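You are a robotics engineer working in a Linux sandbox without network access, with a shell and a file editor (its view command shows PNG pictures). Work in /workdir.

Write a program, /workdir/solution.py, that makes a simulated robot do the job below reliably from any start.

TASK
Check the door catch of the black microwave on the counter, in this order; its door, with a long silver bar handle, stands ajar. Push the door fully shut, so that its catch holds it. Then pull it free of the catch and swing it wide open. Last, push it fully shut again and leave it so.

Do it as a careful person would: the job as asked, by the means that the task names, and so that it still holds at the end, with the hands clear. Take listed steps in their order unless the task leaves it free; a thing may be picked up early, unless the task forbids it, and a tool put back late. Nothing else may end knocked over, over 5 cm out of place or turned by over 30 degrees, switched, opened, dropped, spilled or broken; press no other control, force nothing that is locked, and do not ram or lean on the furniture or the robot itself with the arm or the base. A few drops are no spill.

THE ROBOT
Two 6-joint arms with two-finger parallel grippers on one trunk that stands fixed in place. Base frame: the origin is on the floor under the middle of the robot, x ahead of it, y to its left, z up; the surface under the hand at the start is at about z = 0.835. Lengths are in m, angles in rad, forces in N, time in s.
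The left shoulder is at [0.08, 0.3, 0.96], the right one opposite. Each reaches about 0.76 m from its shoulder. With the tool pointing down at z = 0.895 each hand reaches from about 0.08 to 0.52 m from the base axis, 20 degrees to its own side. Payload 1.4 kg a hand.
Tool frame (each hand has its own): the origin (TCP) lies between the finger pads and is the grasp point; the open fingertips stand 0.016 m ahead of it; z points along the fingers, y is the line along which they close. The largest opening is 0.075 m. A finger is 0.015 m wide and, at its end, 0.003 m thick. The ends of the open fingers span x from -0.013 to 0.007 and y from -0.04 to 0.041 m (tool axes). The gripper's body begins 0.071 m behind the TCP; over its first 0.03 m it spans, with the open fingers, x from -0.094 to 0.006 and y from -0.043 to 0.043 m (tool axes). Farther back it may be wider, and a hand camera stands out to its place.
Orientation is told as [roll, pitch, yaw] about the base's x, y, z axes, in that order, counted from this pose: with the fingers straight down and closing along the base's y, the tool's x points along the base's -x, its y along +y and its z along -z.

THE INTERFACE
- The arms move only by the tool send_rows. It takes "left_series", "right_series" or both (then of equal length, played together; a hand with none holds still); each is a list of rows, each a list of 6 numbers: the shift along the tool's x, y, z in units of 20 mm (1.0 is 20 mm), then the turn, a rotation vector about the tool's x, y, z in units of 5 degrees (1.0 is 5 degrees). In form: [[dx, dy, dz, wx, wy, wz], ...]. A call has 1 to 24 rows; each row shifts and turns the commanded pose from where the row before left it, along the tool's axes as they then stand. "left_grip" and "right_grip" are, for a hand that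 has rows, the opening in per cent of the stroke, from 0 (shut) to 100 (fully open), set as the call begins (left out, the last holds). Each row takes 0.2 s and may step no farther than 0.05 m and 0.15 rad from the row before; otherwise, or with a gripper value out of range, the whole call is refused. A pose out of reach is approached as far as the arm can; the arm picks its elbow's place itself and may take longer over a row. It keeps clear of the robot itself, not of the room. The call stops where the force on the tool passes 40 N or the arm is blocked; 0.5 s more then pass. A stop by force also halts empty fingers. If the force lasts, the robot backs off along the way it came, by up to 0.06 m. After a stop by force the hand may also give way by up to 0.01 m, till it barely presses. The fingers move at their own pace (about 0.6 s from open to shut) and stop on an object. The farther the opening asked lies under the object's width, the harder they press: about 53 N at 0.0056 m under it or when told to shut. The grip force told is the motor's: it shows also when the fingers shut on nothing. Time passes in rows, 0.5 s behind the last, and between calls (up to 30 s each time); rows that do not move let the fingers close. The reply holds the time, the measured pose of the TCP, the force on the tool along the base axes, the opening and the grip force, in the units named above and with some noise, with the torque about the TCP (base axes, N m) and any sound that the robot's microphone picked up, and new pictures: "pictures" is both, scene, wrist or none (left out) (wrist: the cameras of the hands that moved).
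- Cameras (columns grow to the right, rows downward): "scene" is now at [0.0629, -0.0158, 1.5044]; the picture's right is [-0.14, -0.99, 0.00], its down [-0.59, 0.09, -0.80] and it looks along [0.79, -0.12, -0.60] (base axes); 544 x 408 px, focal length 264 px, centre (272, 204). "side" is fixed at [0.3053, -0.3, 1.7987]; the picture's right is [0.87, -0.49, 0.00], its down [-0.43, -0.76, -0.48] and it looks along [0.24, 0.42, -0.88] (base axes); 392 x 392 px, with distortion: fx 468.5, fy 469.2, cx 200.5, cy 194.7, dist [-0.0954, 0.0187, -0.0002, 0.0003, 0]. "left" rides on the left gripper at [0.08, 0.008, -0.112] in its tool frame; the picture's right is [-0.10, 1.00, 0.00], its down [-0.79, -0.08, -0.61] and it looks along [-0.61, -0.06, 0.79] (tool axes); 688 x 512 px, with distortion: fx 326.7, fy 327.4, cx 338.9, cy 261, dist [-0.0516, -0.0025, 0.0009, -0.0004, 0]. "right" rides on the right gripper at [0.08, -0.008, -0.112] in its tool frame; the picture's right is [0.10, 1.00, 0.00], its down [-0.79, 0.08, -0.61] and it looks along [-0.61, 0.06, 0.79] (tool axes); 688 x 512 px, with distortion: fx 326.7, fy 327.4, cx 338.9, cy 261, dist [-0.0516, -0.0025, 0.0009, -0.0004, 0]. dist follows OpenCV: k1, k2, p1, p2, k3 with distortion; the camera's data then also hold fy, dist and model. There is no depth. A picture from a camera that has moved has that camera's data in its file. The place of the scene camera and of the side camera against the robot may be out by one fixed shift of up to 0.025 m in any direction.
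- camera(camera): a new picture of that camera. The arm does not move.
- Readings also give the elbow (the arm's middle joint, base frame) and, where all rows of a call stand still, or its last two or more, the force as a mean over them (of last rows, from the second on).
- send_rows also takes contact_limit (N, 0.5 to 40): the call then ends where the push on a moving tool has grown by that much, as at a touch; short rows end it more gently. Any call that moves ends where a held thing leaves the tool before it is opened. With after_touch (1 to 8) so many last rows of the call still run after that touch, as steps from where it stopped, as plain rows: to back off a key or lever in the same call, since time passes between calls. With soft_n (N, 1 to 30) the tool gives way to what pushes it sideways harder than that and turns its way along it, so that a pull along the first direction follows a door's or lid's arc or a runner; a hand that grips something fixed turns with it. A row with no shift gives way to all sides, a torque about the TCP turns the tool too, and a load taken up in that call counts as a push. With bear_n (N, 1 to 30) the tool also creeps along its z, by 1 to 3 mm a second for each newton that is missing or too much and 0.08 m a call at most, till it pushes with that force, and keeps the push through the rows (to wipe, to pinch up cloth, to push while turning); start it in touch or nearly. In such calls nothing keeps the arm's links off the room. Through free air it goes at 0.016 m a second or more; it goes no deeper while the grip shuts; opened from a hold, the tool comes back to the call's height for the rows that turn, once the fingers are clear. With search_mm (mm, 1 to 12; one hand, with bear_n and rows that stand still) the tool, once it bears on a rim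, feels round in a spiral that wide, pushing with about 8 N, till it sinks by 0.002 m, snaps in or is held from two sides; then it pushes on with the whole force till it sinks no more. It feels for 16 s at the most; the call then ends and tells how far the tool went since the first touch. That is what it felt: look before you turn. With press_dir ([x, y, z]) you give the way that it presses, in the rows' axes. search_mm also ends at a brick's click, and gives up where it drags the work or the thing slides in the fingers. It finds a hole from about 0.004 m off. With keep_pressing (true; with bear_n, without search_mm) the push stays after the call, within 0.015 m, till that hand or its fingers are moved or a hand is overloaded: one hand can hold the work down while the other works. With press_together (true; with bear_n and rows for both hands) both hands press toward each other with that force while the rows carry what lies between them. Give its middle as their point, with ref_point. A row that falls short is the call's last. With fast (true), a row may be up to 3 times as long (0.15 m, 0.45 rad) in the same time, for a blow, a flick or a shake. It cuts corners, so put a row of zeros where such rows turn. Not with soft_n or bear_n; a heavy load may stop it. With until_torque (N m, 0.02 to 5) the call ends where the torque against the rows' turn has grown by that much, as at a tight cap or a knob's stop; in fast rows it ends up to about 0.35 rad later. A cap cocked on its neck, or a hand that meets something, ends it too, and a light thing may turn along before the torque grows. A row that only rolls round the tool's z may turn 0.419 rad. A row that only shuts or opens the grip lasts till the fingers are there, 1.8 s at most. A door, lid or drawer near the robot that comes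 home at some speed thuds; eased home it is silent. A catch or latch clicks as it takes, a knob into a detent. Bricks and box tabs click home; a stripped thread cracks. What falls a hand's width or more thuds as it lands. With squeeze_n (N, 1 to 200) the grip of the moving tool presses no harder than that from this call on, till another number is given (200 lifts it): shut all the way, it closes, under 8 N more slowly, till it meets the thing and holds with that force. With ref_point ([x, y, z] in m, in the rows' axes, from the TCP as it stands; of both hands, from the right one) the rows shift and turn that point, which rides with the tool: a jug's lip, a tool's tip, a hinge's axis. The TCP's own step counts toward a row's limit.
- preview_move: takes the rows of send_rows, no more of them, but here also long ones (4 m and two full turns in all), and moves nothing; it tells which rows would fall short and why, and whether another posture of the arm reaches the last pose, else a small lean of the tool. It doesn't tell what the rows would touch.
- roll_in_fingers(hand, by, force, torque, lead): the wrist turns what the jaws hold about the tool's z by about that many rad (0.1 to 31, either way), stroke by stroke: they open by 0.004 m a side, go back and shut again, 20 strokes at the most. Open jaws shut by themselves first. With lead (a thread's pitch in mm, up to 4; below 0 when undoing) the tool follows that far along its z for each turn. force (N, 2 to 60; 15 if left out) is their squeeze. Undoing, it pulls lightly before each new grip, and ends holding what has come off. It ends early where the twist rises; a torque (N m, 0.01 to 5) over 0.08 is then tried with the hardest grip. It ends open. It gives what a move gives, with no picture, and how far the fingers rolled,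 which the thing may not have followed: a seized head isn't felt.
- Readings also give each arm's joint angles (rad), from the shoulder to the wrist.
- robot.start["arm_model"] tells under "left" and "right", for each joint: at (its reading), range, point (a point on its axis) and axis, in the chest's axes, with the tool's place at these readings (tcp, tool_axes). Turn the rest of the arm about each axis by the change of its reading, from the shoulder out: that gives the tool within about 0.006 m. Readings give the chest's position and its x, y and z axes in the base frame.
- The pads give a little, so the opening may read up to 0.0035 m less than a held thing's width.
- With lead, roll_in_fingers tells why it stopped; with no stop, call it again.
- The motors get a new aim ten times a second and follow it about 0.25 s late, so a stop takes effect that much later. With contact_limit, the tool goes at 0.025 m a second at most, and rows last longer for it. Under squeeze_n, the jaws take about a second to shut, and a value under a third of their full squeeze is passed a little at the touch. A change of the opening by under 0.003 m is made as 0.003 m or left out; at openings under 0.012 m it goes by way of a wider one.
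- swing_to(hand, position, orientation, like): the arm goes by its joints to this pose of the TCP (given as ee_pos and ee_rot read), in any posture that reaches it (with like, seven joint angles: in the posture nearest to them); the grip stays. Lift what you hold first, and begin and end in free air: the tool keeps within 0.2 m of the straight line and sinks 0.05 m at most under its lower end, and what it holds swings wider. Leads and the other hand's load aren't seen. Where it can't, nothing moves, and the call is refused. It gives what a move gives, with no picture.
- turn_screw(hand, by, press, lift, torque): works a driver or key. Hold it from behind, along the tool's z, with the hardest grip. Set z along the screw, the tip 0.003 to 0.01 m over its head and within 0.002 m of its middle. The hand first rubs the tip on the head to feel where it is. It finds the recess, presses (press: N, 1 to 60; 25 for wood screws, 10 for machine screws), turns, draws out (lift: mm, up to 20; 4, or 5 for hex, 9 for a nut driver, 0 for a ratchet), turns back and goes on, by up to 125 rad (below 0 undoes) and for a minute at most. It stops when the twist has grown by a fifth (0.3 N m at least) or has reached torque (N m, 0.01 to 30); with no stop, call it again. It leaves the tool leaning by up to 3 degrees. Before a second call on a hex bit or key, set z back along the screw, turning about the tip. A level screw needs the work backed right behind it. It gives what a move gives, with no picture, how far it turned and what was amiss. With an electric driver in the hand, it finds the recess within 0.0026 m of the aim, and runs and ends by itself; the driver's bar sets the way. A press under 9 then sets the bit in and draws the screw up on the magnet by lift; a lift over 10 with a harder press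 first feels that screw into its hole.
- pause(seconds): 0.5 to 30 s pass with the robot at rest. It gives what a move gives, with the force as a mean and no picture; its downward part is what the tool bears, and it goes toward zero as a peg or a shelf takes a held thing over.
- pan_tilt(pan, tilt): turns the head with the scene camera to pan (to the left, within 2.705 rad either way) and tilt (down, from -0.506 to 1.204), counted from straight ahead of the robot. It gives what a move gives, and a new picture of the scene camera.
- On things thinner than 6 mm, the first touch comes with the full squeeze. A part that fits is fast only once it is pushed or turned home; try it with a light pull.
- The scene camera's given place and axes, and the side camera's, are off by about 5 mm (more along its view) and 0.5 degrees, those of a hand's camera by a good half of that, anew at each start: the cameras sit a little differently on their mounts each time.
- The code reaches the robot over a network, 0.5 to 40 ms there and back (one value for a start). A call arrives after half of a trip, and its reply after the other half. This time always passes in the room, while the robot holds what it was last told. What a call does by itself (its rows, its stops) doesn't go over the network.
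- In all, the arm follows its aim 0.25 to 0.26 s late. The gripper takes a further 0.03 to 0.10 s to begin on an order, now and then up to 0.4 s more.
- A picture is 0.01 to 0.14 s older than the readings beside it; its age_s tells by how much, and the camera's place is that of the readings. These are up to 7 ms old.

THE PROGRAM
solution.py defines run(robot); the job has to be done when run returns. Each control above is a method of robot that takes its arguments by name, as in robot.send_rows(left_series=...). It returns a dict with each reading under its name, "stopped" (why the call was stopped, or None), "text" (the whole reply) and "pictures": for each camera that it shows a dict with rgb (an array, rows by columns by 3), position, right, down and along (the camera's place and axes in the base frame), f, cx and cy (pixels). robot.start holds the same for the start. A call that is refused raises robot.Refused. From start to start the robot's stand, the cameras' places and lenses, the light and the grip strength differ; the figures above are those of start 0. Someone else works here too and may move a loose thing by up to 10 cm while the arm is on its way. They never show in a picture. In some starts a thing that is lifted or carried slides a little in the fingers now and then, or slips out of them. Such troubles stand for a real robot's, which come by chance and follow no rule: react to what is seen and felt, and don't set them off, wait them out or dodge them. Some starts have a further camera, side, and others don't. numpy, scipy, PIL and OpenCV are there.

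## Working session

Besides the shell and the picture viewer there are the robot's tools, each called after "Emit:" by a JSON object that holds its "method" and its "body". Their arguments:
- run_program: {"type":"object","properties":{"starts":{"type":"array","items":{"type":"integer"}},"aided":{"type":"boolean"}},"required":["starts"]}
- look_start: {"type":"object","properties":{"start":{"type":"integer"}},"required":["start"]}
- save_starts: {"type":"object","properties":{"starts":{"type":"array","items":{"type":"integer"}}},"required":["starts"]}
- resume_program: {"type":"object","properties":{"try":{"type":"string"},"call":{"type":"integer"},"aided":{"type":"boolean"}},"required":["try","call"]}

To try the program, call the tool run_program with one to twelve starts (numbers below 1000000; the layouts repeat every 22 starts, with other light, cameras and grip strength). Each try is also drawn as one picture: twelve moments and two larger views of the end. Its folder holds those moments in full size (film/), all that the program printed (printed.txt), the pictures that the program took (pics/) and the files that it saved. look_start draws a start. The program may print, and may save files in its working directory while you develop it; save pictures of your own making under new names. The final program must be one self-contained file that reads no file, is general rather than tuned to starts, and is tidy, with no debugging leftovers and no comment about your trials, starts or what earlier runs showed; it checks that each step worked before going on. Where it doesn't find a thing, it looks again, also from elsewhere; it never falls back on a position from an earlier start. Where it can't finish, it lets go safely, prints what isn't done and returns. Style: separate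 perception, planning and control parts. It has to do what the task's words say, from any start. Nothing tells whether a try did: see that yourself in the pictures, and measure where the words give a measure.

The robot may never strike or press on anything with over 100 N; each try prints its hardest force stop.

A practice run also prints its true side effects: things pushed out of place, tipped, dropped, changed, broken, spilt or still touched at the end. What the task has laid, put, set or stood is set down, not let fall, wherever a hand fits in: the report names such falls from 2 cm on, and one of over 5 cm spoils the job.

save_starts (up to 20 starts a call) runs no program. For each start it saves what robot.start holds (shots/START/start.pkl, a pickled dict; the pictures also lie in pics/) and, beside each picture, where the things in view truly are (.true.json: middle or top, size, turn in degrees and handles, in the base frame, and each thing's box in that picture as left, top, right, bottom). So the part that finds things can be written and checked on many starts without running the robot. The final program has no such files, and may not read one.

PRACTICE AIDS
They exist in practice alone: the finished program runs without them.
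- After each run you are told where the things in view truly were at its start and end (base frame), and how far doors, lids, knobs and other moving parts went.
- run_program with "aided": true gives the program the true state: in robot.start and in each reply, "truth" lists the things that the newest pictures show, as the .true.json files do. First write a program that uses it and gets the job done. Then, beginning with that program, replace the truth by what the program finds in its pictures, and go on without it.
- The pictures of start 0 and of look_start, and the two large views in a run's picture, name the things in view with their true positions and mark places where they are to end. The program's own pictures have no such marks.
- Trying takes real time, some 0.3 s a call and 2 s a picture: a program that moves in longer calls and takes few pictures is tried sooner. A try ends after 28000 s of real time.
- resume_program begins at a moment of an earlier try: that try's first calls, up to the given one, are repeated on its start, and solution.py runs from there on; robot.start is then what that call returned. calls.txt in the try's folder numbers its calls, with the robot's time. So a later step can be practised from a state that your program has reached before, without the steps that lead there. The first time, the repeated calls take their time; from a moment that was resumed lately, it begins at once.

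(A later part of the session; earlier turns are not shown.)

```bash
cd /workdir && cat runs/006_start0/trace.txt
```

```text
   fit [ 837.5   29.9  838.7 -134.4    0.    -0.1   24.9] share 0.64 door 0.58 body 0.75 bar 0.31
   find_oven [527.1 -46.5 993.9]
   fit [ 834.8   30.6  840.2 -134.7    0.     0.    24.8] share 0.64 door 0.55 body 0.80 bar 0.29
   find_oven [524.6 -44.7 996.4]
21.2 _take_bar/travel right err [ 1.7 -0.1  3.9] F [0.5, -0.1, 2.0] w 0.075   door 25.0 bar yz [-10.6 127.9]
22.3 _line_up right err [ 1.7 -0.1  3.9] F [0.1, -1.0, 1.9] w 0.075   door 25.0 bar yz [-10.7 127.9]
   fit [ 845.6   23.   817.5 -133.5   -2.2    1.5   24.9] share 0.67 door 0.70 body 0.56 bar 0.63
   sight_bar [541.2 -54.1 991. ]
26.3 _line_up right err [-2.5 -1.6  2.5] F [-2.6, -2.3, -0.1] w 0.075   door 25.0 bar yz [-1.6 73.4]
   fit [ 850.1   18.2  819.2 -133.9   -2.1    1.1   24.7] share 0.65 door 0.69 body 0.45 bar 0.66
   sight_bar [544.3 -56.7 991. ]
29.9 _take_bar/travel right err [0.6 0.1 0.1] F [-3.3, -0.9, 0.9] w 0.042   door 25.0 bar yz [-1.9 37.3]
33.0 _take_bar/travel right err [-0.8  0.7  1.1] F [-2.2, -0.8, -0.8] w 0.042   door 25.0 bar yz [ -2.2 -16.3]
34.6 _take_bar/set_fingers right err [-0.9 -0.8 -0.2] F [-2.5, -0.5, 1.5] w 0.0108   door 25.3 bar yz [  1.6 -16.8]
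37.7 _carry right err [-2.4 -0.6 -1.3] F [-5.4, -1.8, 0.9] w 0.0105   door 6.0 bar yz [  2.1 -18.8]
38.8 _press_home right err [-3.9  0.6 -1.5] F [-7.5, -2.0, 0.9] w 0.0103   door 3.9 bar yz [  1.8 -18.6]
39.9 _press_home right err [-2.8 -0.8 -1.3] F [-6.6, -3.4, 1.0] w 0.0103   door 2.6 bar yz [  1.6 -19. ]
41.0 _press_home right err [-4.8  1.9 -1.4] F [-9.1, -0.9, 1.6] w 0.0103   door 2.2 bar yz [  2.2 -19.6]
42.1 _press_home right err [-6.7  4.3 -1.3] F [-12.8, 0.6, 2.2] w 0.0103   door 1.9 bar yz [  2.3 -19.1]
43.3 _press_home right err [-8.5  6.2 -1.5] F [-13.9, 0.6, 1.2] w 0.0103   door 1.4 bar yz [  2.5 -19.9]
44.4 _press_home right err [-8.3  5.4 -1.5] F [-13.5, 0.8, 1.6] w 0.0103 click  door 0.2 bar yz [  2.9 -19.8]
45.7 withdraw right err [-1.   0.7  0.1] F [-5.1, -1.8, 1.4] w 0.0103   door 0.2 bar yz [  2.4 -18.6]
47.0 withdraw/set_fingers right err [-0.8  0.6  0.5] F [-4.0, -0.4, 1.5] w 0.0313   door 0.0 bar yz [  1.7 -17.6]
49.9 withdraw/travel right err [ 4.9 -0.8 -6.7] F [3.6, 1.6, -1.3] w 0.0313   door 0.0 bar yz [ 0.8 97.4]
53.6 withdraw/travel right err [-3.4  0.7  0.7] F [-2.7, 0.8, -2.2] w 0.0313   door 0.0 bar yz [113.8  21.5]
   fit [ 834.8   30.6  840.2 -134.7    0.     0.     0.7] share 0.76 door 0.80 body 0.67 bar 0.92
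   read_door_angle 0.71
59.8 _take_bar/travel right err [ 2.3 -0.2  4.1] F [-0.4, 0.3, 2.1] w 0.0748   door 0.0 bar yz [ -6.2 108.7]
60.9 _line_up right err [ 2.3 -0.2  4.1] F [0.3, -0.1, 2.1] w 0.0748   door 0.0 bar yz [ -6.5 108.6]
   fit [ 840.1   18.9  811.  -133.    -2.6    1.5    0.4] share 0.72 door 0.76 body 0.40 bar 0.84
   sight_bar [ 598.8 -180.7  991. ]
64.7 _line_up right err [-2.2  0.5  1.1] F [-3.3, -0.9, 0.3] w 0.0748   door 0.0 bar yz [-1.1 75.5]
   fit [ 840.6   15.7  810.8 -133.3   -2.5    1.5    0.2] share 0.74 door 0.81 body 0.34 bar 0.90
   sight_bar [ 599.1 -183.   991. ]
68.2 _take_bar/travel right err [0.3 0.2 0.3] F [-3.1, -1.3, 0.7] w 0.0418   door 0.0 bar yz [ 0.4 42.1]
71.4 _take_bar/travel right err [-0.   0.6 -0.5] F [-3.4, -0.8, 0.2] w 0.0418   door 0.0 bar yz [  0.4 -12.4]
72.7 _take_bar/set_fingers right err [ 0.4 -0.8 -0.1] F [-3.9, -0.7, 0.9] w 0.0111   door -0.0 bar yz [  2.2 -13.2]
77.4 _carry right err [ 5.3 -9.1  0.4] F [2.9, -1.2, 1.0] w 0.0111   door 9.0 bar yz [ -1.6 -11.6]
79.9 _carry right err [  3.8 -12.9   1.2] F [-1.6, -4.2, 1.5] w 0.0109   door 22.5 bar yz [ -1.2 -13.2]
81.4 withdraw right err [ 1.  -1.9 -0.4] F [-4.5, -3.1, 1.2] w 0.0109   door 22.5 bar yz [  0.4 -14.6]
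82.7 withdraw/set_fingers right err [ 0.7 -1.5 -0.4] F [-3.1, -3.1, 0.6] w 0.0319   door 22.5 bar yz [  0.1 -14.2]
85.9 withdraw/travel right err [ 4.4  1.2 -7.5] F [2.8, 3.1, -0.5] w 0.0319   door 22.5 bar yz [ -2.6 101.8]
89.4 withdraw/travel right err [-2.3 -0.2  2.1] F [-2.5, 2.0, -2.0] w 0.0319   door 22.5 bar yz [226.3  19.8]
   fit [ 834.8   30.6  840.2 -134.7    0.     0.    22.4] share 0.63 door 0.58 body 0.71 bar 0.12
   read_door_angle 22.41
95.9 _take_bar/travel left err [1.3 0.7 4.4] F [0.5, 0.7, 2.3] w 0.075   door 22.5 bar yz [ -8.7 129.3]
97.0 _line_up left err [1.3 0.7 4.4] F [0.3, -0.1, 2.1] w 0.075   door 22.5 bar yz [ -8.5 129.3]
   fit [ 844.1   32.2  840.1 -134.6    1.5    0.1   22. ] share 0.72 door 0.74 body 0.69 bar 0.75
   sight_bar [538.1 -64.6 991. ]
100.7 _line_up left err [-2.7  0.9  3.2] F [-2.9, 2.8, 1.2] w 0.075   door 22.5 bar yz [-4.9 81.3]
   fit [ 844.7   29.   838.3 -133.5    0.1   -0.3   22.7] share 0.73 door 0.73 body 0.73 bar 0.86
   sight_bar [538.  -65.8 991. ]
104.0 _take_bar/travel left err [ 0.3 -0.9  0.4] F [-3.2, 3.0, 0.3] w 0.042   door 22.5 bar yz [-3.3 47.7]
107.3 _take_bar/travel left err [-0.3  0.1  0.5] F [-3.3, 3.0, 1.1] w 0.042   door 22.5 bar yz [-4.  -6.5]
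108.8 _take_bar/set_fingers left err [-0.8 -1.8  0.8] F [-5.3, 3.9, 0.7] w 0.0111   door 22.9 bar yz [-0.3 -7.2]
118.0 _carry left err [ -5.1 -16.7  -1.5] F [-6.3, -3.1, -1.5] w 0.0109   door 93.1 bar yz [ -6.4 -12.5]
   fit [ 834.8   30.6  840.2 -134.7    0.     0.    91.9] share 0.63 door 0.49 body 0.80 bar 0.00
   read_door_angle 91.9
129.1 _carry left err [-1.7  2.2  0.9] F [-6.4, 4.6, 1.2] w 0.0109   door 23.3 bar yz [-0.3 -8. ]
130.2 withdraw left err [-0.1  0.1  0.1] F [-3.7, 1.3, 0.9] w 0.0109   door 23.3 bar yz [-0.3 -7.9]
131.5 withdraw/set_fingers left err [ 0.   0.2 -0.8] F [-2.4, 2.9, -0.3] w 0.0319   door 23.3 bar yz [-0.5 -7.9]
134.6 withdraw/travel left err [ 3.9  0.7 -8.5] F [2.8, -2.5, -0.5] w 0.0319   door 23.3 bar yz [ -2.4 108.7]
138.3 withdraw/travel left err [-3.  -0.7  2.8] F [-3.9, -0.5, -2.0] w 0.0319   door 23.3 bar yz [-362.4   22.2]
   fit [ 834.8   30.6  840.2 -134.7    0.     0.    23.1] share 0.65 door 0.58 body 0.78 bar 0.07
   read_door_angle 23.12
144.4 _take_bar/travel right err [ 1.5 -0.9  5.9] F [1.4, 0.2, 2.3] w 0.0747   door 23.3 bar yz [  4.8 107.7]
145.5 _line_up right err [ 1.5 -0.9  5.9] F [1.1, -0.9, 1.8] w 0.0747   door 23.3 bar yz [  4.8 107.7]
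   fit [ 845.1   21.9  816.3 -133.3   -2.4    1.2   23.3] share 0.67 door 0.70 body 0.59 bar 0.71
   sight_bar [542.8 -63.4 991. ]
149.2 _line_up right err [-1.7 -1.2  3.6] F [-2.6, -2.2, 1.7] w 0.0747   door 23.3 bar yz [-2.1 73.2]
   fit [ 849.2   21.5  822.1 -134.5   -0.8    1.6   22.8] share 0.64 door 0.63 body 0.61 bar 0.70
   sight_bar [547.1 -64.1 991. ]
152.9 _take_bar/travel right err [-0.4  0.3 -0.8] F [-2.5, -2.0, 0.3] w 0.0417   door 23.3 bar yz [-3.7 37.9]
156.2 _take_bar/travel right err [0.1 0.6 2.5] F [-3.4, -3.4, -0.5] w 0.0417   door 23.3 bar yz [ -4.3 -17.6]
157.5 _take_bar/set_fingers right err [ 0.7 -1.8  0.7] F [-3.8, -1.5, 1.1] w 0.0103   door 24.0 bar yz [  2.1 -20.4]
160.4 _carry right err [-1.8 -0.6 -0.2] F [-7.0, -1.0, 0.7] w 0.01   door 6.5 bar yz [  1.3 -21.6]
161.6 _press_home right err [-1.9 -1.4 -0.2] F [-7.6, -2.6, 0.9] w 0.01   door 4.0 bar yz [  2.2 -21.3]
162.7 _press_home right err [-1.6 -2.1 -0.1] F [-7.5, -2.8, 0.7] w 0.01   door 2.9 bar yz [  1.3 -21.7]
163.8 _press_home right err [-2.9 -0.6 -0.2] F [-9.5, -2.0, 1.1] w 0.01   door 2.3 bar yz [  2.1 -22. ]
164.9 _press_home right err [-5.2  2.5 -0.5] F [-12.0, -0.8, 0.7] w 0.01   door 2.0 bar yz [  2.4 -22.2]
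166.0 _press_home right err [-7.3  4.7 -0.4] F [-14.3, 0.5, 0.9] w 0.01   door 1.6 bar yz [  2.5 -22.7]
167.1 _press_home right err [-6.6  3.5 -0.6] F [-14.1, 0.0, 1.8] w 0.01 click  door 0.3 bar yz [  2.4 -21.8]
168.4 withdraw right err [-0.6  0.   0.5] F [-6.6, -1.3, 1.4] w 0.01   door 0.3 bar yz [  2.5 -21.2]
169.8 withdraw/set_fingers right err [-0.2  0.3  0.5] F [-5.7, -1.6, 0.2] w 0.031   door -0.0 bar yz [  1.5 -20.3]
172.9 withdraw/travel right err [ 6.4 -0.  -5.7] F [4.2, 1.2, -0.8] w 0.031   door -0.0 bar yz [-0.5 93.5]
176.6 withdraw/travel right err [-3.8  1.2  2.1] F [-2.7, -0.3, -1.7] w 0.031   door -0.0 bar yz [115.   18.7]
   fit [ 834.8   30.6  840.2 -134.7    0.     0.     0.7] share 0.77 door 0.79 body 0.73 bar 0.84
   read_door_angle 0.74
```

View /workdir/runs/006_start0/film.png

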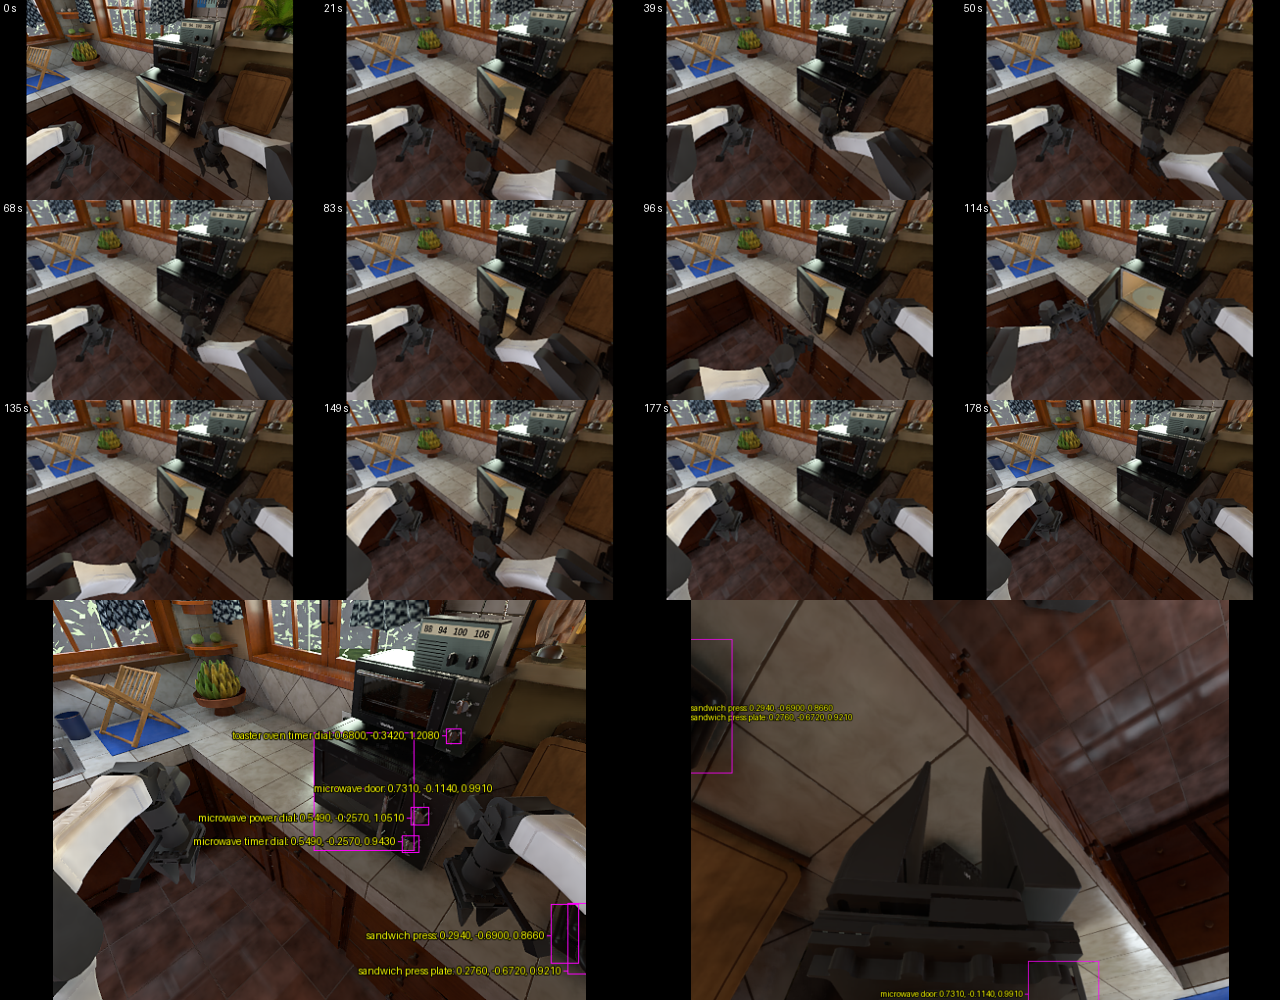

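Emit:
{"method": "run_program", "body": {"starts": [3,4,5,6,7,8,9,10,11,12,13,14], "aided": true}}

```text
start 3: the program ran to its end; ended at 188 s after 78 calls; force stops 0; side effects: none; picture: runs/007_start3/film.png
truly, at the start (base frame, m): microwave door middle [0.686, -0.055, 0.991], turned to 25.0 degrees (shut 0.0, open 100.0); microwave timer dial middle [0.549, -0.257, 0.943], turned to -0.0 degrees (shut 0.0, open 300.0); microwave power dial middle [0.549, -0.257, 1.051], turned to 180.0 degrees (shut 0.0, open 180.0); sandwich press plate middle [0.276, -0.672, 0.921], turned to -0.0 degrees (shut 0.0, open 100.0); sandwich press middle [0.294, -0.69, 0.866], turned -135.0 degrees; top tool drawer middle [0.527, -0.456, 0.592], slid to 0.0 (shut 0.0, open 0.39)
truly, at the end (base frame, m): microwave door middle [0.731, -0.114, 0.991], turned to -0.0 degrees (shut 0.0, open 100.0); microwave power dial middle [0.549, -0.257, 1.051], turned to 180.0 degrees (shut 0.0, open 180.0); microwave timer dial middle [0.549, -0.257, 0.943], turned to -0.0 degrees (shut 0.0, open 300.0); sandwich press plate middle [0.276, -0.672, 0.921], turned to -0.0 degrees (shut 0.0, open 100.0); sandwich press middle [0.294, -0.69, 0.866], turned -135.0 degrees; toaster oven timer dial middle [0.68, -0.342, 1.208], turned to -0.0 degrees (shut 0.0, open 270.0)
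truly, parts that move: microwave door turns from 0 (shut) to 100 (open) degrees: 25 at the start, -0 to 95.5 on the way, -0 at the end; microwave timer dial turns from 0 (shut) to 300 (open) degrees: -0 at the start, -0 to -0 on the way, -0 at the end; microwave power dial turns from 0 (shut) to 180 (open) degrees: 180 at the start, 180 to 180 on the way, 180 at the end; sandwich press plate turns from 0 (shut) to 100 (open) degrees: -0 at the start, -0 to -0 on the way, -0 at the end; top tool drawer slides from 0 (shut) to 390 (open) mm: 0 at the start, 0 to 0 on the way, 0 at the end; toaster oven timer dial turns from 0 (shut) to 270 (open) degrees: -0 at the start, -0 to -0 on the way, -0 at the end; microwave turntable turns from 0 (shut) to 90 (open) degrees: 0 at the start, 0 to 0 on the way, 0 at the end; toaster oven door turns from 0 (shut) to 88 (open) degrees: -0 at the start, -0 to -0 on the way, -0 at the end
Done: push the door shut (door at 0.5 degrees).
Done: pull it wide open (door at 95.0 degrees).
Done: push it shut again (door at 0.5 degrees).

start 4: the program ran to its end; ended at 185 s after 75 calls; force stops 0; side effects: none; picture: runs/007_start4/film.png
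truly, at the start (base frame, m): microwave door middle [0.686, -0.126, 0.991], turned to 25.0 degrees (shut 0.0, open 100.0); microwave timer dial middle [0.549, -0.328, 0.943], turned to -0.0 degrees (shut 0.0, open 300.0); microwave power dial middle [0.549, -0.328, 1.051], turned to 180.0 degrees (shut 0.0, open 180.0); top tool drawer middle [0.527, -0.527, 0.592], slid to 0.0 (shut 0.0, open 0.39)
truly, at the end (base frame, m): microwave door middle [0.731, -0.185, 0.991], turned to -0.0 degrees (shut 0.0, open 100.0); microwave power dial middle [0.549, -0.328, 1.051], turned to 180.0 degrees (shut 0.0, open 180.0); microwave timer dial middle [0.549, -0.328, 0.943], turned to -0.0 degrees (shut 0.0, open 300.0); toaster oven timer dial middle [0.68, -0.413, 1.208], turned to -0.0 degrees (shut 0.0, open 270.0)
truly, parts that move: microwave door turns from 0 (shut) to 100 (open) degrees: 25 at the start, -0 to 93.5 on the way, -0 at the end; microwave timer dial turns from 0 (shut) to 300 (open) degrees: -0 at the start, -0 to -0 on the way, -0 at the end; microwave power dial turns from 0 (shut) to 180 (open) degrees: 180 at the start, 180 to 180 on the way, 180 at the end; top tool drawer slides from 0 (shut) to 390 (open) mm: 0 at the start, 0 to 0 on the way, 0 at the end; sandwich press plate turns from 0 (shut) to 100 (open) degrees: -0 at the start, -0 to -0 on the way, -0 at the end; toaster oven timer dial turns from 0 (shut) to 270 (open) degrees: -0 at the start, -0 to -0 on the way, -0 at the end; microwave turntable turns from 0 (shut) to 90 (open) degrees: 0 at the start, 0 to 0 on the way, 0 at the end; toaster oven door turns from 0 (shut) to 88 (open) degrees: -0 at the start, -0 to -0 on the way, -0 at the end
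Done: push the door shut (door at 0.5 degrees).
Done: pull it wide open (door at 93.8 degrees).
Done: push it shut again (door at 0.5 degrees).

start 5: the program ran to its end; ended at 184 s after 74 calls; force stops 0; side effects: none; picture: runs/007_start5/film.png
truly, at the start (base frame, m): microwave door middle [0.651, -0.09, 0.991], turned to 25.0 degrees (shut 0.0, open 100.0); microwave timer dial middle [0.514, -0.293, 0.943], turned to -0.0 degrees (shut 0.0, open 300.0); microwave power dial middle [0.514, -0.293, 1.051], turned to 180.0 degrees (shut 0.0, open 180.0); top tool drawer middle [0.491, -0.491, 0.592], slid to 0.0 (shut 0.0, open 0.39)
truly, at the end (base frame, m): microwave door middle [0.696, -0.15, 0.991], turned to 0.0 degrees (shut 0.0, open 100.0); microwave power dial middle [0.514, -0.293, 1.051], turned to 180.0 degrees (shut 0.0, open 180.0); microwave timer dial middle [0.514, -0.293, 0.943], turned to -0.0 degrees (shut 0.0, open 300.0); toaster oven timer dial middle [0.644, -0.378, 1.208], turned to -0.0 degrees (shut 0.0, open 270.0); sandwich press plate middle [0.241, -0.708, 0.921], turned to -0.0 degrees (shut 0.0, open 100.0); sandwich press middle [0.259, -0.725, 0.866], turned -135.0 degrees; toaster oven temperature dial middle [0.644, -0.378, 1.284], turned to 0.0 degrees (shut 0.0, open 270.0)
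truly, parts that move: microwave door turns from 0 (shut) to 100 (open) degrees: 25 at the start, 0 to 95.9 on the way, 0 at the end; microwave timer dial turns from 0 (shut) to 300 (open) degrees: -0 at the start, -0 to -0 on the way, -0 at the end; microwave power dial turns from 0 (shut) to 180 (open) degrees: 180 at the start, 180 to 180 on the way, 180 at the end; top tool drawer slides from 0 (shut) to 390 (open) mm: 0 at the start, 0 to 0 on the way, 0 at the end; toaster oven timer dial turns from 0 (shut) to 270 (open) degrees: -0 at the start, -0 to -0 on the way, -0 at the end; microwave turntable turns from 0 (shut) to 90 (open) degrees: 0 at the start, 0 to 0 on the way, 0 at the end; toaster oven door turns from 0 (shut) to 88 (open) degrees: -0 at the start, -0 to -0 on the way, -0 at the end; toaster oven temperature dial turns from 0 (shut) to 270 (open) degrees: 0 at the start, 0 to 0 on the way, 0 at the end
Done: push the door shut (door at 0.8 degrees).
Done: pull it wide open (door at 96.7 degrees).
Done: push it shut again (door at 0.9 degrees).

start 6: the program ran to its end; ended at 186 s after 76 calls; force stops 0; side effects: none; picture: runs/007_start6/film.png
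truly, at the start (base frame, m): microwave door middle [0.686, -0.055, 0.991], turned to 25.0 degrees (shut 0.0, open 100.0); microwave timer dial middle [0.549, -0.257, 0.943], turned to -0.0 degrees (shut 0.0, open 300.0); microwave power dial middle [0.549, -0.257, 1.051], turned to 180.0 degrees (shut 0.0, open 180.0); sandwich press plate middle [0.276, -0.672, 0.921], turned to -0.0 degrees (shut 0.0, open 100.0); sandwich press middle [0.294, -0.69, 0.866], turned -135.0 degrees; top tool drawer middle [0.527, -0.456, 0.592], slid to 0.0 (shut 0.0, open 0.39)
truly, at the end (base frame, m): microwave door middle [0.731, -0.114, 0.991], turned to -0.0 degrees (shut 0.0, open 100.0); microwave power dial middle [0.549, -0.257, 1.051], turned to 180.0 degrees (shut 0.0, open 180.0); microwave timer dial middle [0.549, -0.257, 0.943], turned to -0.0 degrees (shut 0.0, open 300.0); sandwich press plate middle [0.276, -0.672, 0.921], turned to -0.0 degrees (shut 0.0, open 100.0); sandwich press middle [0.294, -0.69, 0.866], turned -135.0 degrees; toaster oven timer dial middle [0.68, -0.342, 1.208], turned to -0.0 degrees (shut 0.0, open 270.0)
truly, parts that move: microwave door turns from 0 (shut) to 100 (open) degrees: 25 at the start, 0 to 94.9 on the way, -0 at the end; microwave timer dial turns from 0 (shut) to 300 (open) degrees: -0 at the start, -0 to -0 on the way, -0 at the end; microwave power dial turns from 0 (shut) to 180 (open) degrees: 180 at the start, 180 to 180 on the way, 180 at the end; sandwich press plate turns from 0 (shut) to 100 (open) degrees: -0 at the start, -0 to -0 on the way, -0 at the end; top tool drawer slides from 0 (shut) to 390 (open) mm: 0 at the start, 0 to 0 on the way, 0 at the end; toaster oven timer dial turns from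 0 (shut) to 270 (open) degrees: -0 at the start, -0 to -0 on the way, -0 at the end; microwave turntable turns from 0 (shut) to 90 (open) degrees: 0 at the start, 0 to 0 on the way, 0 at the end; toaster oven temperature dial turns from 0 (shut) to 270 (open) degrees: 0 at the start, 0 to 0 on the way, 0 at the end
Done: push the door shut (door at 0.4 degrees).
Done: pull it wide open (door at 95.0 degrees).
Done: push it shut again (door at 0.5 degrees).

start 7: the program ran to its end; ended at 187 s after 74 calls; force stops 0; side effects: none; picture: runs/007_start7/film.png
truly, at the start (base frame, m): microwave door middle [0.686, -0.126, 0.991], turned to 25.0 degrees (shut 0.0, open 100.0); microwave timer dial middle [0.549, -0.328, 0.943], turned to -0.0 degrees (shut 0.0, open 300.0); microwave power dial middle [0.549, -0.328, 1.051], turned to 180.0 degrees (shut 0.0, open 180.0); top tool drawer middle [0.527, -0.527, 0.592], slid to 0.0 (shut 0.0, open 0.39); sandwich press plate middle [0.276, -0.743, 0.921], turned to -0.0 degrees (shut 0.0, open 100.0)
truly, at the end (base frame, m): microwave door middle [0.731, -0.185, 0.991], turned to 0.0 degrees (shut 0.0, open 100.0); microwave power dial middle [0.549, -0.328, 1.051], turned to 180.0 degrees (shut 0.0, open 180.0); microwave timer dial middle [0.549, -0.328, 0.943], turned to -0.0 degrees (shut 0.0, open 300.0); toaster oven timer dial middle [0.68, -0.413, 1.208], turned to -0.0 degrees (shut 0.0, open 270.0)
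truly, parts that move: microwave door turns from 0 (shut) to 100 (open) degrees: 25 at the start, -0 to 94 on the way, 0 at the end; microwave timer dial turns from 0 (shut) to 300 (open) degrees: -0 at the start, -0 to -0 on the way, -0 at the end; microwave power dial turns from 0 (shut) to 180 (open) degrees: 180 at the start, 180 to 180 on the way, 180 at the end; top tool drawer slides from 0 (shut) to 390 (open) mm: 0 at the start, 0 to 0 on the way, 0 at the end; sandwich press plate turns from 0 (shut) to 100 (open) degrees: -0 at the start, -0 to -0 on the way, -0 at the end; toaster oven timer dial turns from 0 (shut) to 270 (open) degrees: -0 at the start, -0 to -0 on the way, -0 at the end; microwave turntable turns from 0 (shut) to 90 (open) degrees: 0 at the start, 0 to 0 on the way, 0 at the end; toaster oven door turns from 0 (shut) to 88 (open) degrees: -0 at the start, -0 to -0 on the way, -0 at the end
Done: push the door shut (door at 1.1 degrees).
Done: pull it wide open (door at 94.6 degrees).
Done: push it shut again (door at 1.1 degrees).

start 8: the program ran to its end; ended at 186 s after 76 calls; force stops 0; side effects: none; picture: runs/007_start8/film.png
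truly, at the start (base frame, m): microwave door middle [0.651, -0.09, 0.991], turned to 25.0 degrees (shut 0.0, open 100.0); microwave timer dial middle [0.514, -0.293, 0.943], turned to -0.0 degrees (shut 0.0, open 300.0); microwave power dial middle [0.514, -0.293, 1.051], turned to 180.0 degrees (shut 0.0, open 180.0); top tool drawer middle [0.491, -0.491, 0.592], slid to 0.0 (shut 0.0, open 0.39)
truly, at the end (base frame, m): microwave door middle [0.696, -0.15, 0.991], turned to -0.0 degrees (shut 0.0, open 100.0); microwave power dial middle [0.514, -0.293, 1.051], turned to 180.0 degrees (shut 0.0, open 180.0); microwave timer dial middle [0.514, -0.293, 0.943], turned to -0.0 degrees (shut 0.0, open 300.0); toaster oven timer dial middle [0.644, -0.378, 1.208], turned to -0.0 degrees (shut 0.0, open 270.0); sandwich press plate middle [0.241, -0.708, 0.921], turned to -0.0 degrees (shut 0.0, open 100.0); toaster oven temperature dial middle [0.644, -0.378, 1.284], turned to -0.0 degrees (shut 0.0, open 270.0)
truly, parts that move: microwave door turns from 0 (shut) to 100 (open) degrees: 25 at the start, -0 to 96.4 on the way, -0 at the end; microwave timer dial turns from 0 (shut) to 300 (open) degrees: -0 at the start, -0 to -0 on the way, -0 at the end; microwave power dial turns from 0 (shut) to 180 (open) degrees: 180 at the start, 180 to 180 on the way, 180 at the end; top tool drawer slides from 0 (shut) to 390 (open) mm: 0 at the start, 0 to 0 on the way, 0 at the end; toaster oven timer dial turns from 0 (shut) to 270 (open) degrees: -0 at the start, -0 to -0 on the way, -0 at the end; microwave turntable turns from 0 (shut) to 90 (open) degrees: 0 at the start, 0 to 0 on the way, 0 at the end; toaster oven door turns from 0 (shut) to 88 (open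) degrees: -0 at the start, -0 to -0 on the way, -0 at the end; toaster oven temperature dial turns from 0 (shut) to 270 (open) degrees: -0 at the start, -0 to -0 on the way, -0 at the end
Done: push the door shut (door at 0.5 degrees).
Done: pull it wide open (door at 95.6 degrees).
Done: push it shut again (door at 0.5 degrees).

start 9: the program ran to its end; ended at 185 s after 75 calls; force stops 0; side effects: none; picture: runs/007_start9/film.png
truly, at the start (base frame, m): microwave door middle [0.686, -0.055, 0.991], turned to 25.0 degrees (shut 0.0, open 100.0); microwave timer dial middle [0.549, -0.257, 0.943], turned to -0.0 degrees (shut 0.0, open 300.0); microwave power dial middle [0.549, -0.257, 1.051], turned to 180.0 degrees (shut 0.0, open 180.0); sandwich press middle [0.294, -0.69, 0.866], turned -135.0 degrees; top tool drawer middle [0.527, -0.456, 0.592], slid to 0.0 (shut 0.0, open 0.39)
truly, at the end (base frame, m): microwave door middle [0.731, -0.114, 0.991], turned to -0.0 degrees (shut 0.0, open 100.0); microwave power dial middle [0.549, -0.257, 1.051], turned to 180.0 degrees (shut 0.0, open 180.0); microwave timer dial middle [0.549, -0.257, 0.943], turned to -0.0 degrees (shut 0.0, open 300.0); sandwich press plate middle [0.276, -0.672, 0.921], turned to -0.0 degrees (shut 0.0, open 100.0); sandwich press middle [0.294, -0.69, 0.866], turned -135.0 degrees; toaster oven timer dial middle [0.68, -0.342, 1.208], turned to -0.0 degrees (shut 0.0, open 270.0)
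truly, parts that move: microwave door turns from 0 (shut) to 100 (open) degrees: 25 at the start, 0 to 95.2 on the way, -0 at the end; microwave timer dial turns from 0 (shut) to 300 (open) degrees: -0 at the start, -0 to -0 on the way, -0 at the end; microwave power dial turns from 0 (shut) to 180 (open) degrees: 180 at the start, 180 to 180 on the way, 180 at the end; top tool drawer slides from 0 (shut) to 390 (open) mm: 0 at the start, 0 to 0 on the way, 0 at the end; toaster oven timer dial turns from 0 (shut) to 270 (open) degrees: -0 at the start, -0 to -0 on the way, -0 at the end; microwave turntable turns from 0 (shut) to 90 (open) degrees: 0 at the start, 0 to 0 on the way, 0 at the end; toaster oven door turns from 0 (shut) to 88 (open) degrees: -0 at the start, -0 to -0 on the way, -0 at the end; toaster oven temperature dial turns from 0 (shut) to 270 (open) degrees: -0 at the start, -0 to -0 on the way, -0 at the end
Done: push the door shut (door at 0.7 degrees).
Done: pull it wide open (door at 94.7 degrees).
Done: push it shut again (door at 0.7 degrees).

start 10: the program ran to its end; ended at 185 s after 74 calls; force stops 0; side effects: none; picture: runs/007_start10/film.png
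truly, at the start (base frame, m): microwave door middle [0.686, -0.126, 0.991], turned to 25.0 degrees (shut 0.0, open 100.0); microwave timer dial middle [0.549, -0.328, 0.943], turned to -0.0 degrees (shut 0.0, open 300.0); microwave power dial middle [0.549, -0.328, 1.051], turned to 180.0 degrees (shut 0.0, open 180.0); top tool drawer middle [0.527, -0.527, 0.592], slid to 0.0 (shut 0.0, open 0.39)
truly, at the end (base frame, m): microwave door middle [0.731, -0.185, 0.991], turned to -0.0 degrees (shut 0.0, open 100.0); microwave power dial middle [0.549, -0.328, 1.051], turned to 180.0 degrees (shut 0.0, open 180.0); microwave timer dial middle [0.549, -0.328, 0.943], turned to -0.0 degrees (shut 0.0, open 300.0); toaster oven timer dial middle [0.68, -0.413, 1.208], turned to -0.0 degrees (shut 0.0, open 270.0)
truly, parts that move: microwave door turns from 0 (shut) to 100 (open) degrees: 25 at the start, -0 to 95.9 on the way, -0 at the end; microwave timer dial turns from 0 (shut) to 300 (open) degrees: -0 at the start, -0 to -0 on the way, -0 at the end; microwave power dial turns from 0 (shut) to 180 (open) degrees: 180 at the start, 180 to 180 on the way, 180 at the end; top tool drawer slides from 0 (shut) to 390 (open) mm: 0 at the start, 0 to 0 on the way, 0 at the end; toaster oven timer dial turns from 0 (shut) to 270 (open) degrees: -0 at the start, -0 to -0 on the way, -0 at the end; microwave turntable turns from 0 (shut) to 90 (open) degrees: 0 at the start, 0 to 0 on the way, 0 at the end; toaster oven door turns from 0 (shut) to 88 (open) degrees: -0 at the start, -0 to -0 on the way, -0 at the end; toaster oven temperature dial turns from 0 (shut) to 270 (open) degrees: -0 at the start, -0 to -0 on the way, -0 at the end
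Done: push the door shut (door at 0.7 degrees).
Done: pull it wide open (door at 96.2 degrees).
Done: push it shut again (door at 0.9 degrees).

start 11: the program ran to its end; ended at 186 s after 74 calls; force stops 0; side effects: none; picture: runs/007_start11/film.png
truly, at the start (base frame, m): microwave door middle [0.651, -0.09, 0.991], turned to 25.0 degrees (shut 0.0, open 100.0); microwave timer dial middle [0.514, -0.293, 0.943], turned to -0.0 degrees (shut 0.0, open 300.0); microwave power dial middle [0.514, -0.293, 1.051], turned to 180.0 degrees (shut 0.0, open 180.0); top tool drawer middle [0.491, -0.491, 0.592], slid to 0.0 (shut 0.0, open 0.39); sandwich press plate middle [0.241, -0.708, 0.921], turned to -0.0 degrees (shut 0.0, open 100.0)
truly, at the end (base frame, m): microwave door middle [0.696, -0.15, 0.991], turned to 0.0 degrees (shut 0.0, open 100.0); microwave power dial middle [0.514, -0.293, 1.051], turned to 180.0 degrees (shut 0.0, open 180.0); microwave timer dial middle [0.514, -0.293, 0.943], turned to -0.0 degrees (shut 0.0, open 300.0); toaster oven timer dial middle [0.644, -0.378, 1.208], turned to -0.0 degrees (shut 0.0, open 270.0); sandwich press plate middle [0.241, -0.708, 0.921], turned to -0.0 degrees (shut 0.0, open 100.0); toaster oven temperature dial middle [0.644, -0.378, 1.284], turned to 0.0 degrees (shut 0.0, open 270.0)
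truly, parts that move: microwave door turns from 0 (shut) to 100 (open) degrees: 25 at the start, -0 to 95.1 on the way, 0 at the end; microwave timer dial turns from 0 (shut) to 300 (open) degrees: -0 at the start, -0 to -0 on the way, -0 at the end; microwave power dial turns from 0 (shut) to 180 (open) degrees: 180 at the start, 180 to 180 on the way, 180 at the end; top tool drawer slides from 0 (shut) to 390 (open) mm: 0 at the start, 0 to 0 on the way, 0 at the end; sandwich press plate turns from 0 (shut) to 100 (open) degrees: -0 at the start, -0 to -0 on the way, -0 at the end; toaster oven timer dial turns from 0 (shut) to 270 (open) degrees: -0 at the start, -0 to -0 on the way, -0 at the end; microwave turntable turns from 0 (shut) to 90 (open) degrees: 0 at the start, 0 to 0 on the way, 0 at the end; toaster oven door turns from 0 (shut) to 88 (open) degrees: -0 at the start, -0 to -0 on the way, -0 at the end
Done: push the door shut (door at 0.8 degrees).
Done: pull it wide open (door at 94.8 degrees).
Done: push it shut again (door at 0.8 degrees).

start 12: the program ran to its end; ended at 186 s after 74 calls; force stops 0; side effects: none; picture: runs/007_start12/film.png
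truly, at the start (base frame, m): microwave door middle [0.686, -0.126, 0.991], turned to 25.0 degrees (shut 0.0, open 100.0); microwave timer dial middle [0.549, -0.328, 0.943], turned to -0.0 degrees (shut 0.0, open 300.0); microwave power dial middle [0.549, -0.328, 1.051], turned to 180.0 degrees (shut 0.0, open 180.0); top tool drawer middle [0.527, -0.527, 0.592], slid to 0.0 (shut 0.0, open 0.39)
truly, at the end (base frame, m): microwave door middle [0.731, -0.185, 0.991], turned to 0.0 degrees (shut 0.0, open 100.0); microwave power dial middle [0.549, -0.328, 1.051], turned to 180.0 degrees (shut 0.0, open 180.0); microwave timer dial middle [0.549, -0.328, 0.943], turned to -0.0 degrees (shut 0.0, open 300.0); toaster oven timer dial middle [0.68, -0.413, 1.208], turned to -0.0 degrees (shut 0.0, open 270.0)
truly, parts that move: microwave door turns from 0 (shut) to 100 (open) degrees: 25 at the start, 0 to 96.1 on the way, 0 at the end; microwave timer dial turns from 0 (shut) to 300 (open) degrees: -0 at the start, -0 to -0 on the way, -0 at the end; microwave power dial turns from 0 (shut) to 180 (open) degrees: 180 at the start, 180 to 180 on the way, 180 at the end; top tool drawer slides from 0 (shut) to 390 (open) mm: 0 at the start, 0 to 0 on the way, 0 at the end; toaster oven timer dial turns from 0 (shut) to 270 (open) degrees: -0 at the start, -0 to -0 on the way, -0 at the end; microwave turntable turns from 0 (shut) to 90 (open) degrees: 0 at the start, 0 to 0 on the way, 0 at the end; toaster oven door turns from 0 (shut) to 88 (open) degrees: -0 at the start, -0 to -0 on the way, -0 at the end; toaster oven temperature dial turns from 0 (shut) to 270 (open) degrees: 0 at the start, 0 to 0 on the way, 0 at the end
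Done: push the door shut (door at 0.5 degrees).
Done: pull it wide open (door at 94.8 degrees).
Done: push it shut again (door at 0.5 degrees).

start 13: the program ran to its end; ended at 184 s after 75 calls; force stops 0; side effects: none; picture: runs/007_start13/film.png
truly, at the start (base frame, m): microwave door middle [0.651, -0.09, 0.991], turned to 25.0 degrees (shut 0.0, open 100.0); microwave timer dial middle [0.514, -0.293, 0.943], turned to -0.0 degrees (shut 0.0, open 300.0); microwave power dial middle [0.514, -0.293, 1.051], turned to 180.0 degrees (shut 0.0, open 180.0); top tool drawer middle [0.491, -0.491, 0.592], slid to 0.0 (shut 0.0, open 0.39)
truly, at the end (base frame, m): microwave door middle [0.696, -0.15, 0.991], turned to -0.0 degrees (shut 0.0, open 100.0); microwave power dial middle [0.514, -0.293, 1.051], turned to 180.0 degrees (shut 0.0, open 180.0); microwave timer dial middle [0.514, -0.293, 0.943], turned to -0.0 degrees (shut 0.0, open 300.0); toaster oven timer dial middle [0.644, -0.378, 1.208], turned to -0.0 degrees (shut 0.0, open 270.0); sandwich press plate middle [0.241, -0.708, 0.921], turned to -0.0 degrees (shut 0.0, open 100.0); toaster oven temperature dial middle [0.644, -0.378, 1.284], turned to 0.0 degrees (shut 0.0, open 270.0); sandwich press middle [0.259, -0.725, 0.866], turned -135.0 degrees
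truly, parts that move: microwave door turns from 0 (shut) to 100 (open) degrees: 25 at the start, 0 to 94.7 on the way, -0 at the end; microwave timer dial turns from 0 (shut) to 300 (open) degrees: -0 at the start, -0 to -0 on the way, -0 at the end; microwave power dial turns from 0 (shut) to 180 (open) degrees: 180 at the start, 180 to 180 on the way, 180 at the end; top tool drawer slides from 0 (shut) to 390 (open) mm: 0 at the start, 0 to 0 on the way, 0 at the end; toaster oven timer dial turns from 0 (shut) to 270 (open) degrees: -0 at the start, -0 to -0 on the way, -0 at the end; microwave turntable turns from 0 (shut) to 90 (open) degrees: 0 at the start, 0 to 0 on the way, 0 at the end; toaster oven door turns from 0 (shut) to 88 (open) degrees: -0 at the start, -0 to -0 on the way, -0 at the end; toaster oven temperature dial turns from 0 (shut) to 270 (open) degrees: 0 at the start, 0 to 0 on the way, 0 at the end
Done: push the door shut (door at 0.8 degrees).
Done: pull it wide open (door at 94.6 degrees).
Done: push it shut again (door at 0.8 degrees).

start 14: the program ran to its end; ended at 182 s after 74 calls; force stops 0; side effects: none; picture: runs/007_start14/film.png
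truly, at the start (base frame, m): microwave door middle [0.686, -0.126, 0.991], turned to 25.0 degrees (shut 0.0, open 100.0); microwave timer dial middle [0.549, -0.328, 0.943], turned to -0.0 degrees (shut 0.0, open 300.0); microwave power dial middle [0.549, -0.328, 1.051], turned to 180.0 degrees (shut 0.0, open 180.0); top tool drawer middle [0.527, -0.527, 0.592], slid to 0.0 (shut 0.0, open 0.39); sandwich press plate middle [0.276, -0.743, 0.921], turned to -0.0 degrees (shut 0.0, open 100.0)
truly, at the end (base frame, m): microwave door middle [0.731, -0.185, 0.991], turned to 0.0 degrees (shut 0.0, open 100.0); microwave power dial middle [0.549, -0.328, 1.051], turned to 180.0 degrees (shut 0.0, open 180.0); microwave timer dial middle [0.549, -0.328, 0.943], turned to -0.0 degrees (shut 0.0, open 300.0); toaster oven timer dial middle [0.68, -0.413, 1.208], turned to -0.0 degrees (shut 0.0, open 270.0)
truly, parts that move: microwave door turns from 0 (shut) to 100 (open) degrees: 25 at the start, -0 to 93.1 on the way, 0 at the end; microwave timer dial turns from 0 (shut) to 300 (open) degrees: -0 at the start, -0 to -0 on the way, -0 at the end; microwave power dial turns from 0 (shut) to 180 (open) degrees: 180 at the start, 180 to 180 on the way, 180 at the end; top tool drawer slides from 0 (shut) to 390 (open) mm: 0 at the start, 0 to 0 on the way, 0 at the end; sandwich press plate turns from 0 (shut) to 100 (open) degrees: -0 at the start, -0 to -0 on the way, -0 at the end; toaster oven timer dial turns from 0 (shut) to 270 (open) degrees: -0 at the start, -0 to -0 on the way, -0 at the end; microwave turntable turns from 0 (shut) to 90 (open) degrees: 0 at the start, 0 to 0 on the way, 0 at the end; toaster oven door turns from 0 (shut) to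 88 (open) degrees: -0 at the start, -0 to -0 on the way, -0 at the end
Done: push the door shut (door at 0.2 degrees).
Done: pull it wide open (door at 93.4 degrees).
Done: push it shut again (door at 0.2 degrees).
```

```bash
cd /workdir && cat > dev/stats.py <<'E'
import re,sys,glob,numpy as np
np.set_printoptions(precision=2,suppress=True,linewidth=200)
num=lambda s:[float(x) for x in re.findall(r'-?\d+\.?\d*',s)]
for d in sorted(sum([glob.glob(f'runs/{a}_start*') for a in sys.argv[1:]],[]),key=lambda s:int(s.split('start')[1])):
    L=open(d+'/trace.txt').read().split('\n')
    fits={'find_oven':[],'read_door_angle':[],'sight_bar':[]}; none=0; F={}; grips=[]; nudge=[]; clicks=[]; prev=None; err=0; W=[]
    for i,l in enumerate(L):
        if l.startswith('   fit'):
            n=L[i+1].split()[0]; fits[n].append(num(l.split(']')[1])); none+='None' in L[i+1]
        elif ' err ' in l:
            name=l.split()[1]; f=np.linalg.norm(num(l.split(' F ')[1].split(']')[0])); k=name.split('/')[0]; F[k]=max(F.get(k,0),f)
            if 'travel' in name: err=max(err,np.linalg.norm(num(l.split(' err ')[1].split(']')[0])))
            if k in('_carry','_press_home'): W.append(num(l.split(' w ')[1])[0])
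            if 'click' in l or 'thud' in l: clicks.append((k[1:3],round(f)))
            if ' door ' in l:
                a=num(l.split(' door ')[1])
                if name=='_take_bar/set_fingers': grips.append((round(prev[1]),round(a[2])))
                if prev and k not in('_carry','_press_home') and name!='_take_bar/set_fingers' and abs(a[0]-prev[0])>.45: nudge.append((name,prev[0],a[0]))
                prev=a
    print(d[5:],'none',none,'looks',len(fits['sight_bar']),*(k[:4]+str(np.min(v,0)) for k,v in fits.items() if v))
    print('    F',*('%s %.0f'%(k[:6],v) for k,v in F.items()),'err %.0f'%err,'w',min(W),max(W),clicks,grips,nudge)
E
python dev/stats.py 006 007
```

```text
006_start0 none 0 looks 8 find[0.64 0.55 0.75 0.29] read[0.63 0.49 0.67 0.  ] sigh[0.64 0.63 0.34 0.63]
    F _take_ 7 _line_ 4 _carry 8 _press 14 withdr 7 err 9 w 0.01 0.0111 [('pr', 14), ('pr', 14)] [(-2, -17), (0, -13), (-4, -7), (-4, -20)] []
006_start1 none 0 looks 9 find[0.62 0.5  0.79 0.35] read[0.63 0.52 0.62 0.  ] sigh[0.66 0.66 0.16 0.62]
    F _take_ 6 _line_ 5 _carry 8 _press 18 withdr 9 err 11 w 0.0096 0.0108 [('pr', 13), ('pr', 16)] [(-4, -15), (-6, -26), (-8, -26), (-4, -16)] []
006_start2 none 0 looks 8 find[0.67 0.56 0.85 0.28] read[0.65 0.56 0.71 0.  ] sigh[0.63 0.66 0.38 0.62]
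    F _take_ 6 _line_ 4 _carry 7 _press 15 withdr 8 err 8 w 0.0103 0.0113 [('pr', 13), ('pr', 14)] [(2, 7), (4, 4), (-6, -13), (2, 5)] [('withdraw/set_fingers', 0.6, -0.0)]
007_start3 none 0 looks 8 find[0.69 0.65 0.76 0.48] read[0.59 0.41 0.63 0.  ] sigh[0.61 0.59 0.32 0.57]
    F _take_ 5 _line_ 4 _carry 10 _press 20 withdr 7 err 9 w 0.0099 0.011 [('pr', 10), ('pr', 12)] [(-1, -4), (0, -5), (-3, -14), (-2, -6)] []
007_start4 none 0 looks 8 find[0.66 0.58 0.81 0.22] read[0.6  0.44 0.57 0.  ] sigh[0.62 0.62 0.27 0.66]
    F _take_ 6 _line_ 5 _carry 10 _press 21 withdr 11 err 11 w 0.0095 0.0106 [('pr', 15), ('pr', 21)] [(-2, -17), (1, -15), (6, 3), (-2, -15)] [('withdraw/set_fingers', 0.7, -0.0)]
007_start5 none 0 looks 8 find[0.67 0.61 0.76 0.23] read[0.61 0.54 0.47 0.  ] sigh[0.66 0.7  0.34 0.66]
    F _take_ 5 _line_ 4 _carry 11 _press 17 withdr 9 err 9 w 0.0097 0.0119 [('pr', 15), ('pr', 17)] [(-4, -19), (3, -13), (6, 8), (-4, -15)] []
007_start6 none 0 looks 8 find[0.62 0.52 0.83 0.17] read[0.6  0.4  0.66 0.  ] sigh[0.58 0.63 0.28 0.62]
    F _take_ 5 _line_ 4 _carry 9 _press 18 withdr 10 err 8 w 0.0105 0.0118 [('pr', 15), ('pr', 18)] [(-4, -21), (-5, -19), (-2, -9), (-6, -22)] []
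007_start7 none 0 looks 8 find[0.62 0.52 0.78 0.  ] read[0.58 0.47 0.57 0.  ] sigh[0.66 0.67 0.4  0.56]
    F _take_ 5 _line_ 4 _carry 8 _press 20 withdr 10 err 12 w 0.0102 0.011 [('pr', 19), ('pr', 20)] [(1, -6), (3, -4), (1, -5), (2, -8)] []
007_start8 none 0 looks 8 find[0.61 0.53 0.73 0.12] read[0.63 0.59 0.6  0.  ] sigh[0.6  0.66 0.3  0.65]
    F _take_ 5 _line_ 5 _carry 8 _press 15 withdr 9 err 10 w 0.0099 0.0114 [('pr', 13), ('pr', 15)] [(-5, 0), (-3, 2), (3, -4), (-5, 1)] []
007_start9 none 0 looks 8 find[0.67 0.57 0.75 0.13] read[0.63 0.53 0.6  0.  ] sigh[0.6  0.61 0.39 0.59]
    F _take_ 7 _line_ 5 _carry 15 _press 16 withdr 8 err 10 w 0.0101 0.0111 [('pr', 16), ('pr', 15)] [(0, -11), (2, -8), (-7, -23), (0, -10)] []
007_start10 none 0 looks 8 find[0.61 0.52 0.78 0.08] read[0.58 0.51 0.47 0.  ] sigh[0.57 0.67 0.31 0.65]
    F _take_ 6 _line_ 5 _carry 6 _press 16 withdr 9 err 12 w 0.0096 0.0112 [('pr', 15), ('pr', 16)] [(2, -6), (2, -6), (9, 3), (2, -6)] []
007_start11 none 0 looks 8 find[0.63 0.54 0.78 0.27] read[0.54 0.39 0.57 0.  ] sigh[0.52 0.57 0.29 0.65]
    F _take_ 6 _line_ 4 _carry 8 _press 18 withdr 10 err 10 w 0.0097 0.0109 [('pr', 15), ('pr', 18)] [(-3, -4), (2, -1), (-2, -7), (-2, -3)] []
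007_start12 none 0 looks 8 find[0.62 0.5  0.7  0.17] read[0.62 0.46 0.59 0.  ] sigh[0.64 0.69 0.38 0.66]
    F _take_ 6 _line_ 5 _carry 12 _press 17 withdr 10 err 12 w 0.0097 0.011 [('pr', 14), ('pr', 17)] [(3, -13), (4, -10), (-2, -8), (2, -12)] []
007_start13 none 0 looks 8 find[0.64 0.53 0.81 0.  ] read[0.61 0.39 0.5  0.  ] sigh[0.66 0.71 0.4  0.62]
    F _take_ 7 _line_ 4 _carry 7 _press 18 withdr 8 err 9 w 0.0095 0.0115 [('pr', 18), ('pr', 16)] [(0, 1), (1, 4), (3, -6), (-1, 3)] [('withdraw/set_fingers', 0.6, -0.0)]
007_start14 none 0 looks 8 find[0.58 0.5  0.72 0.22] read[0.6  0.52 0.52 0.  ] sigh[0.56 0.59 0.34 0.59]
    F _take_ 6 _line_ 4 _carry 10 _press 21 withdr 9 err 10 w 0.0099 0.0112 [('pr', 19), ('pr', 21)] [(0, -8), (3, -5), (1, 3), (2, -9)] []
```

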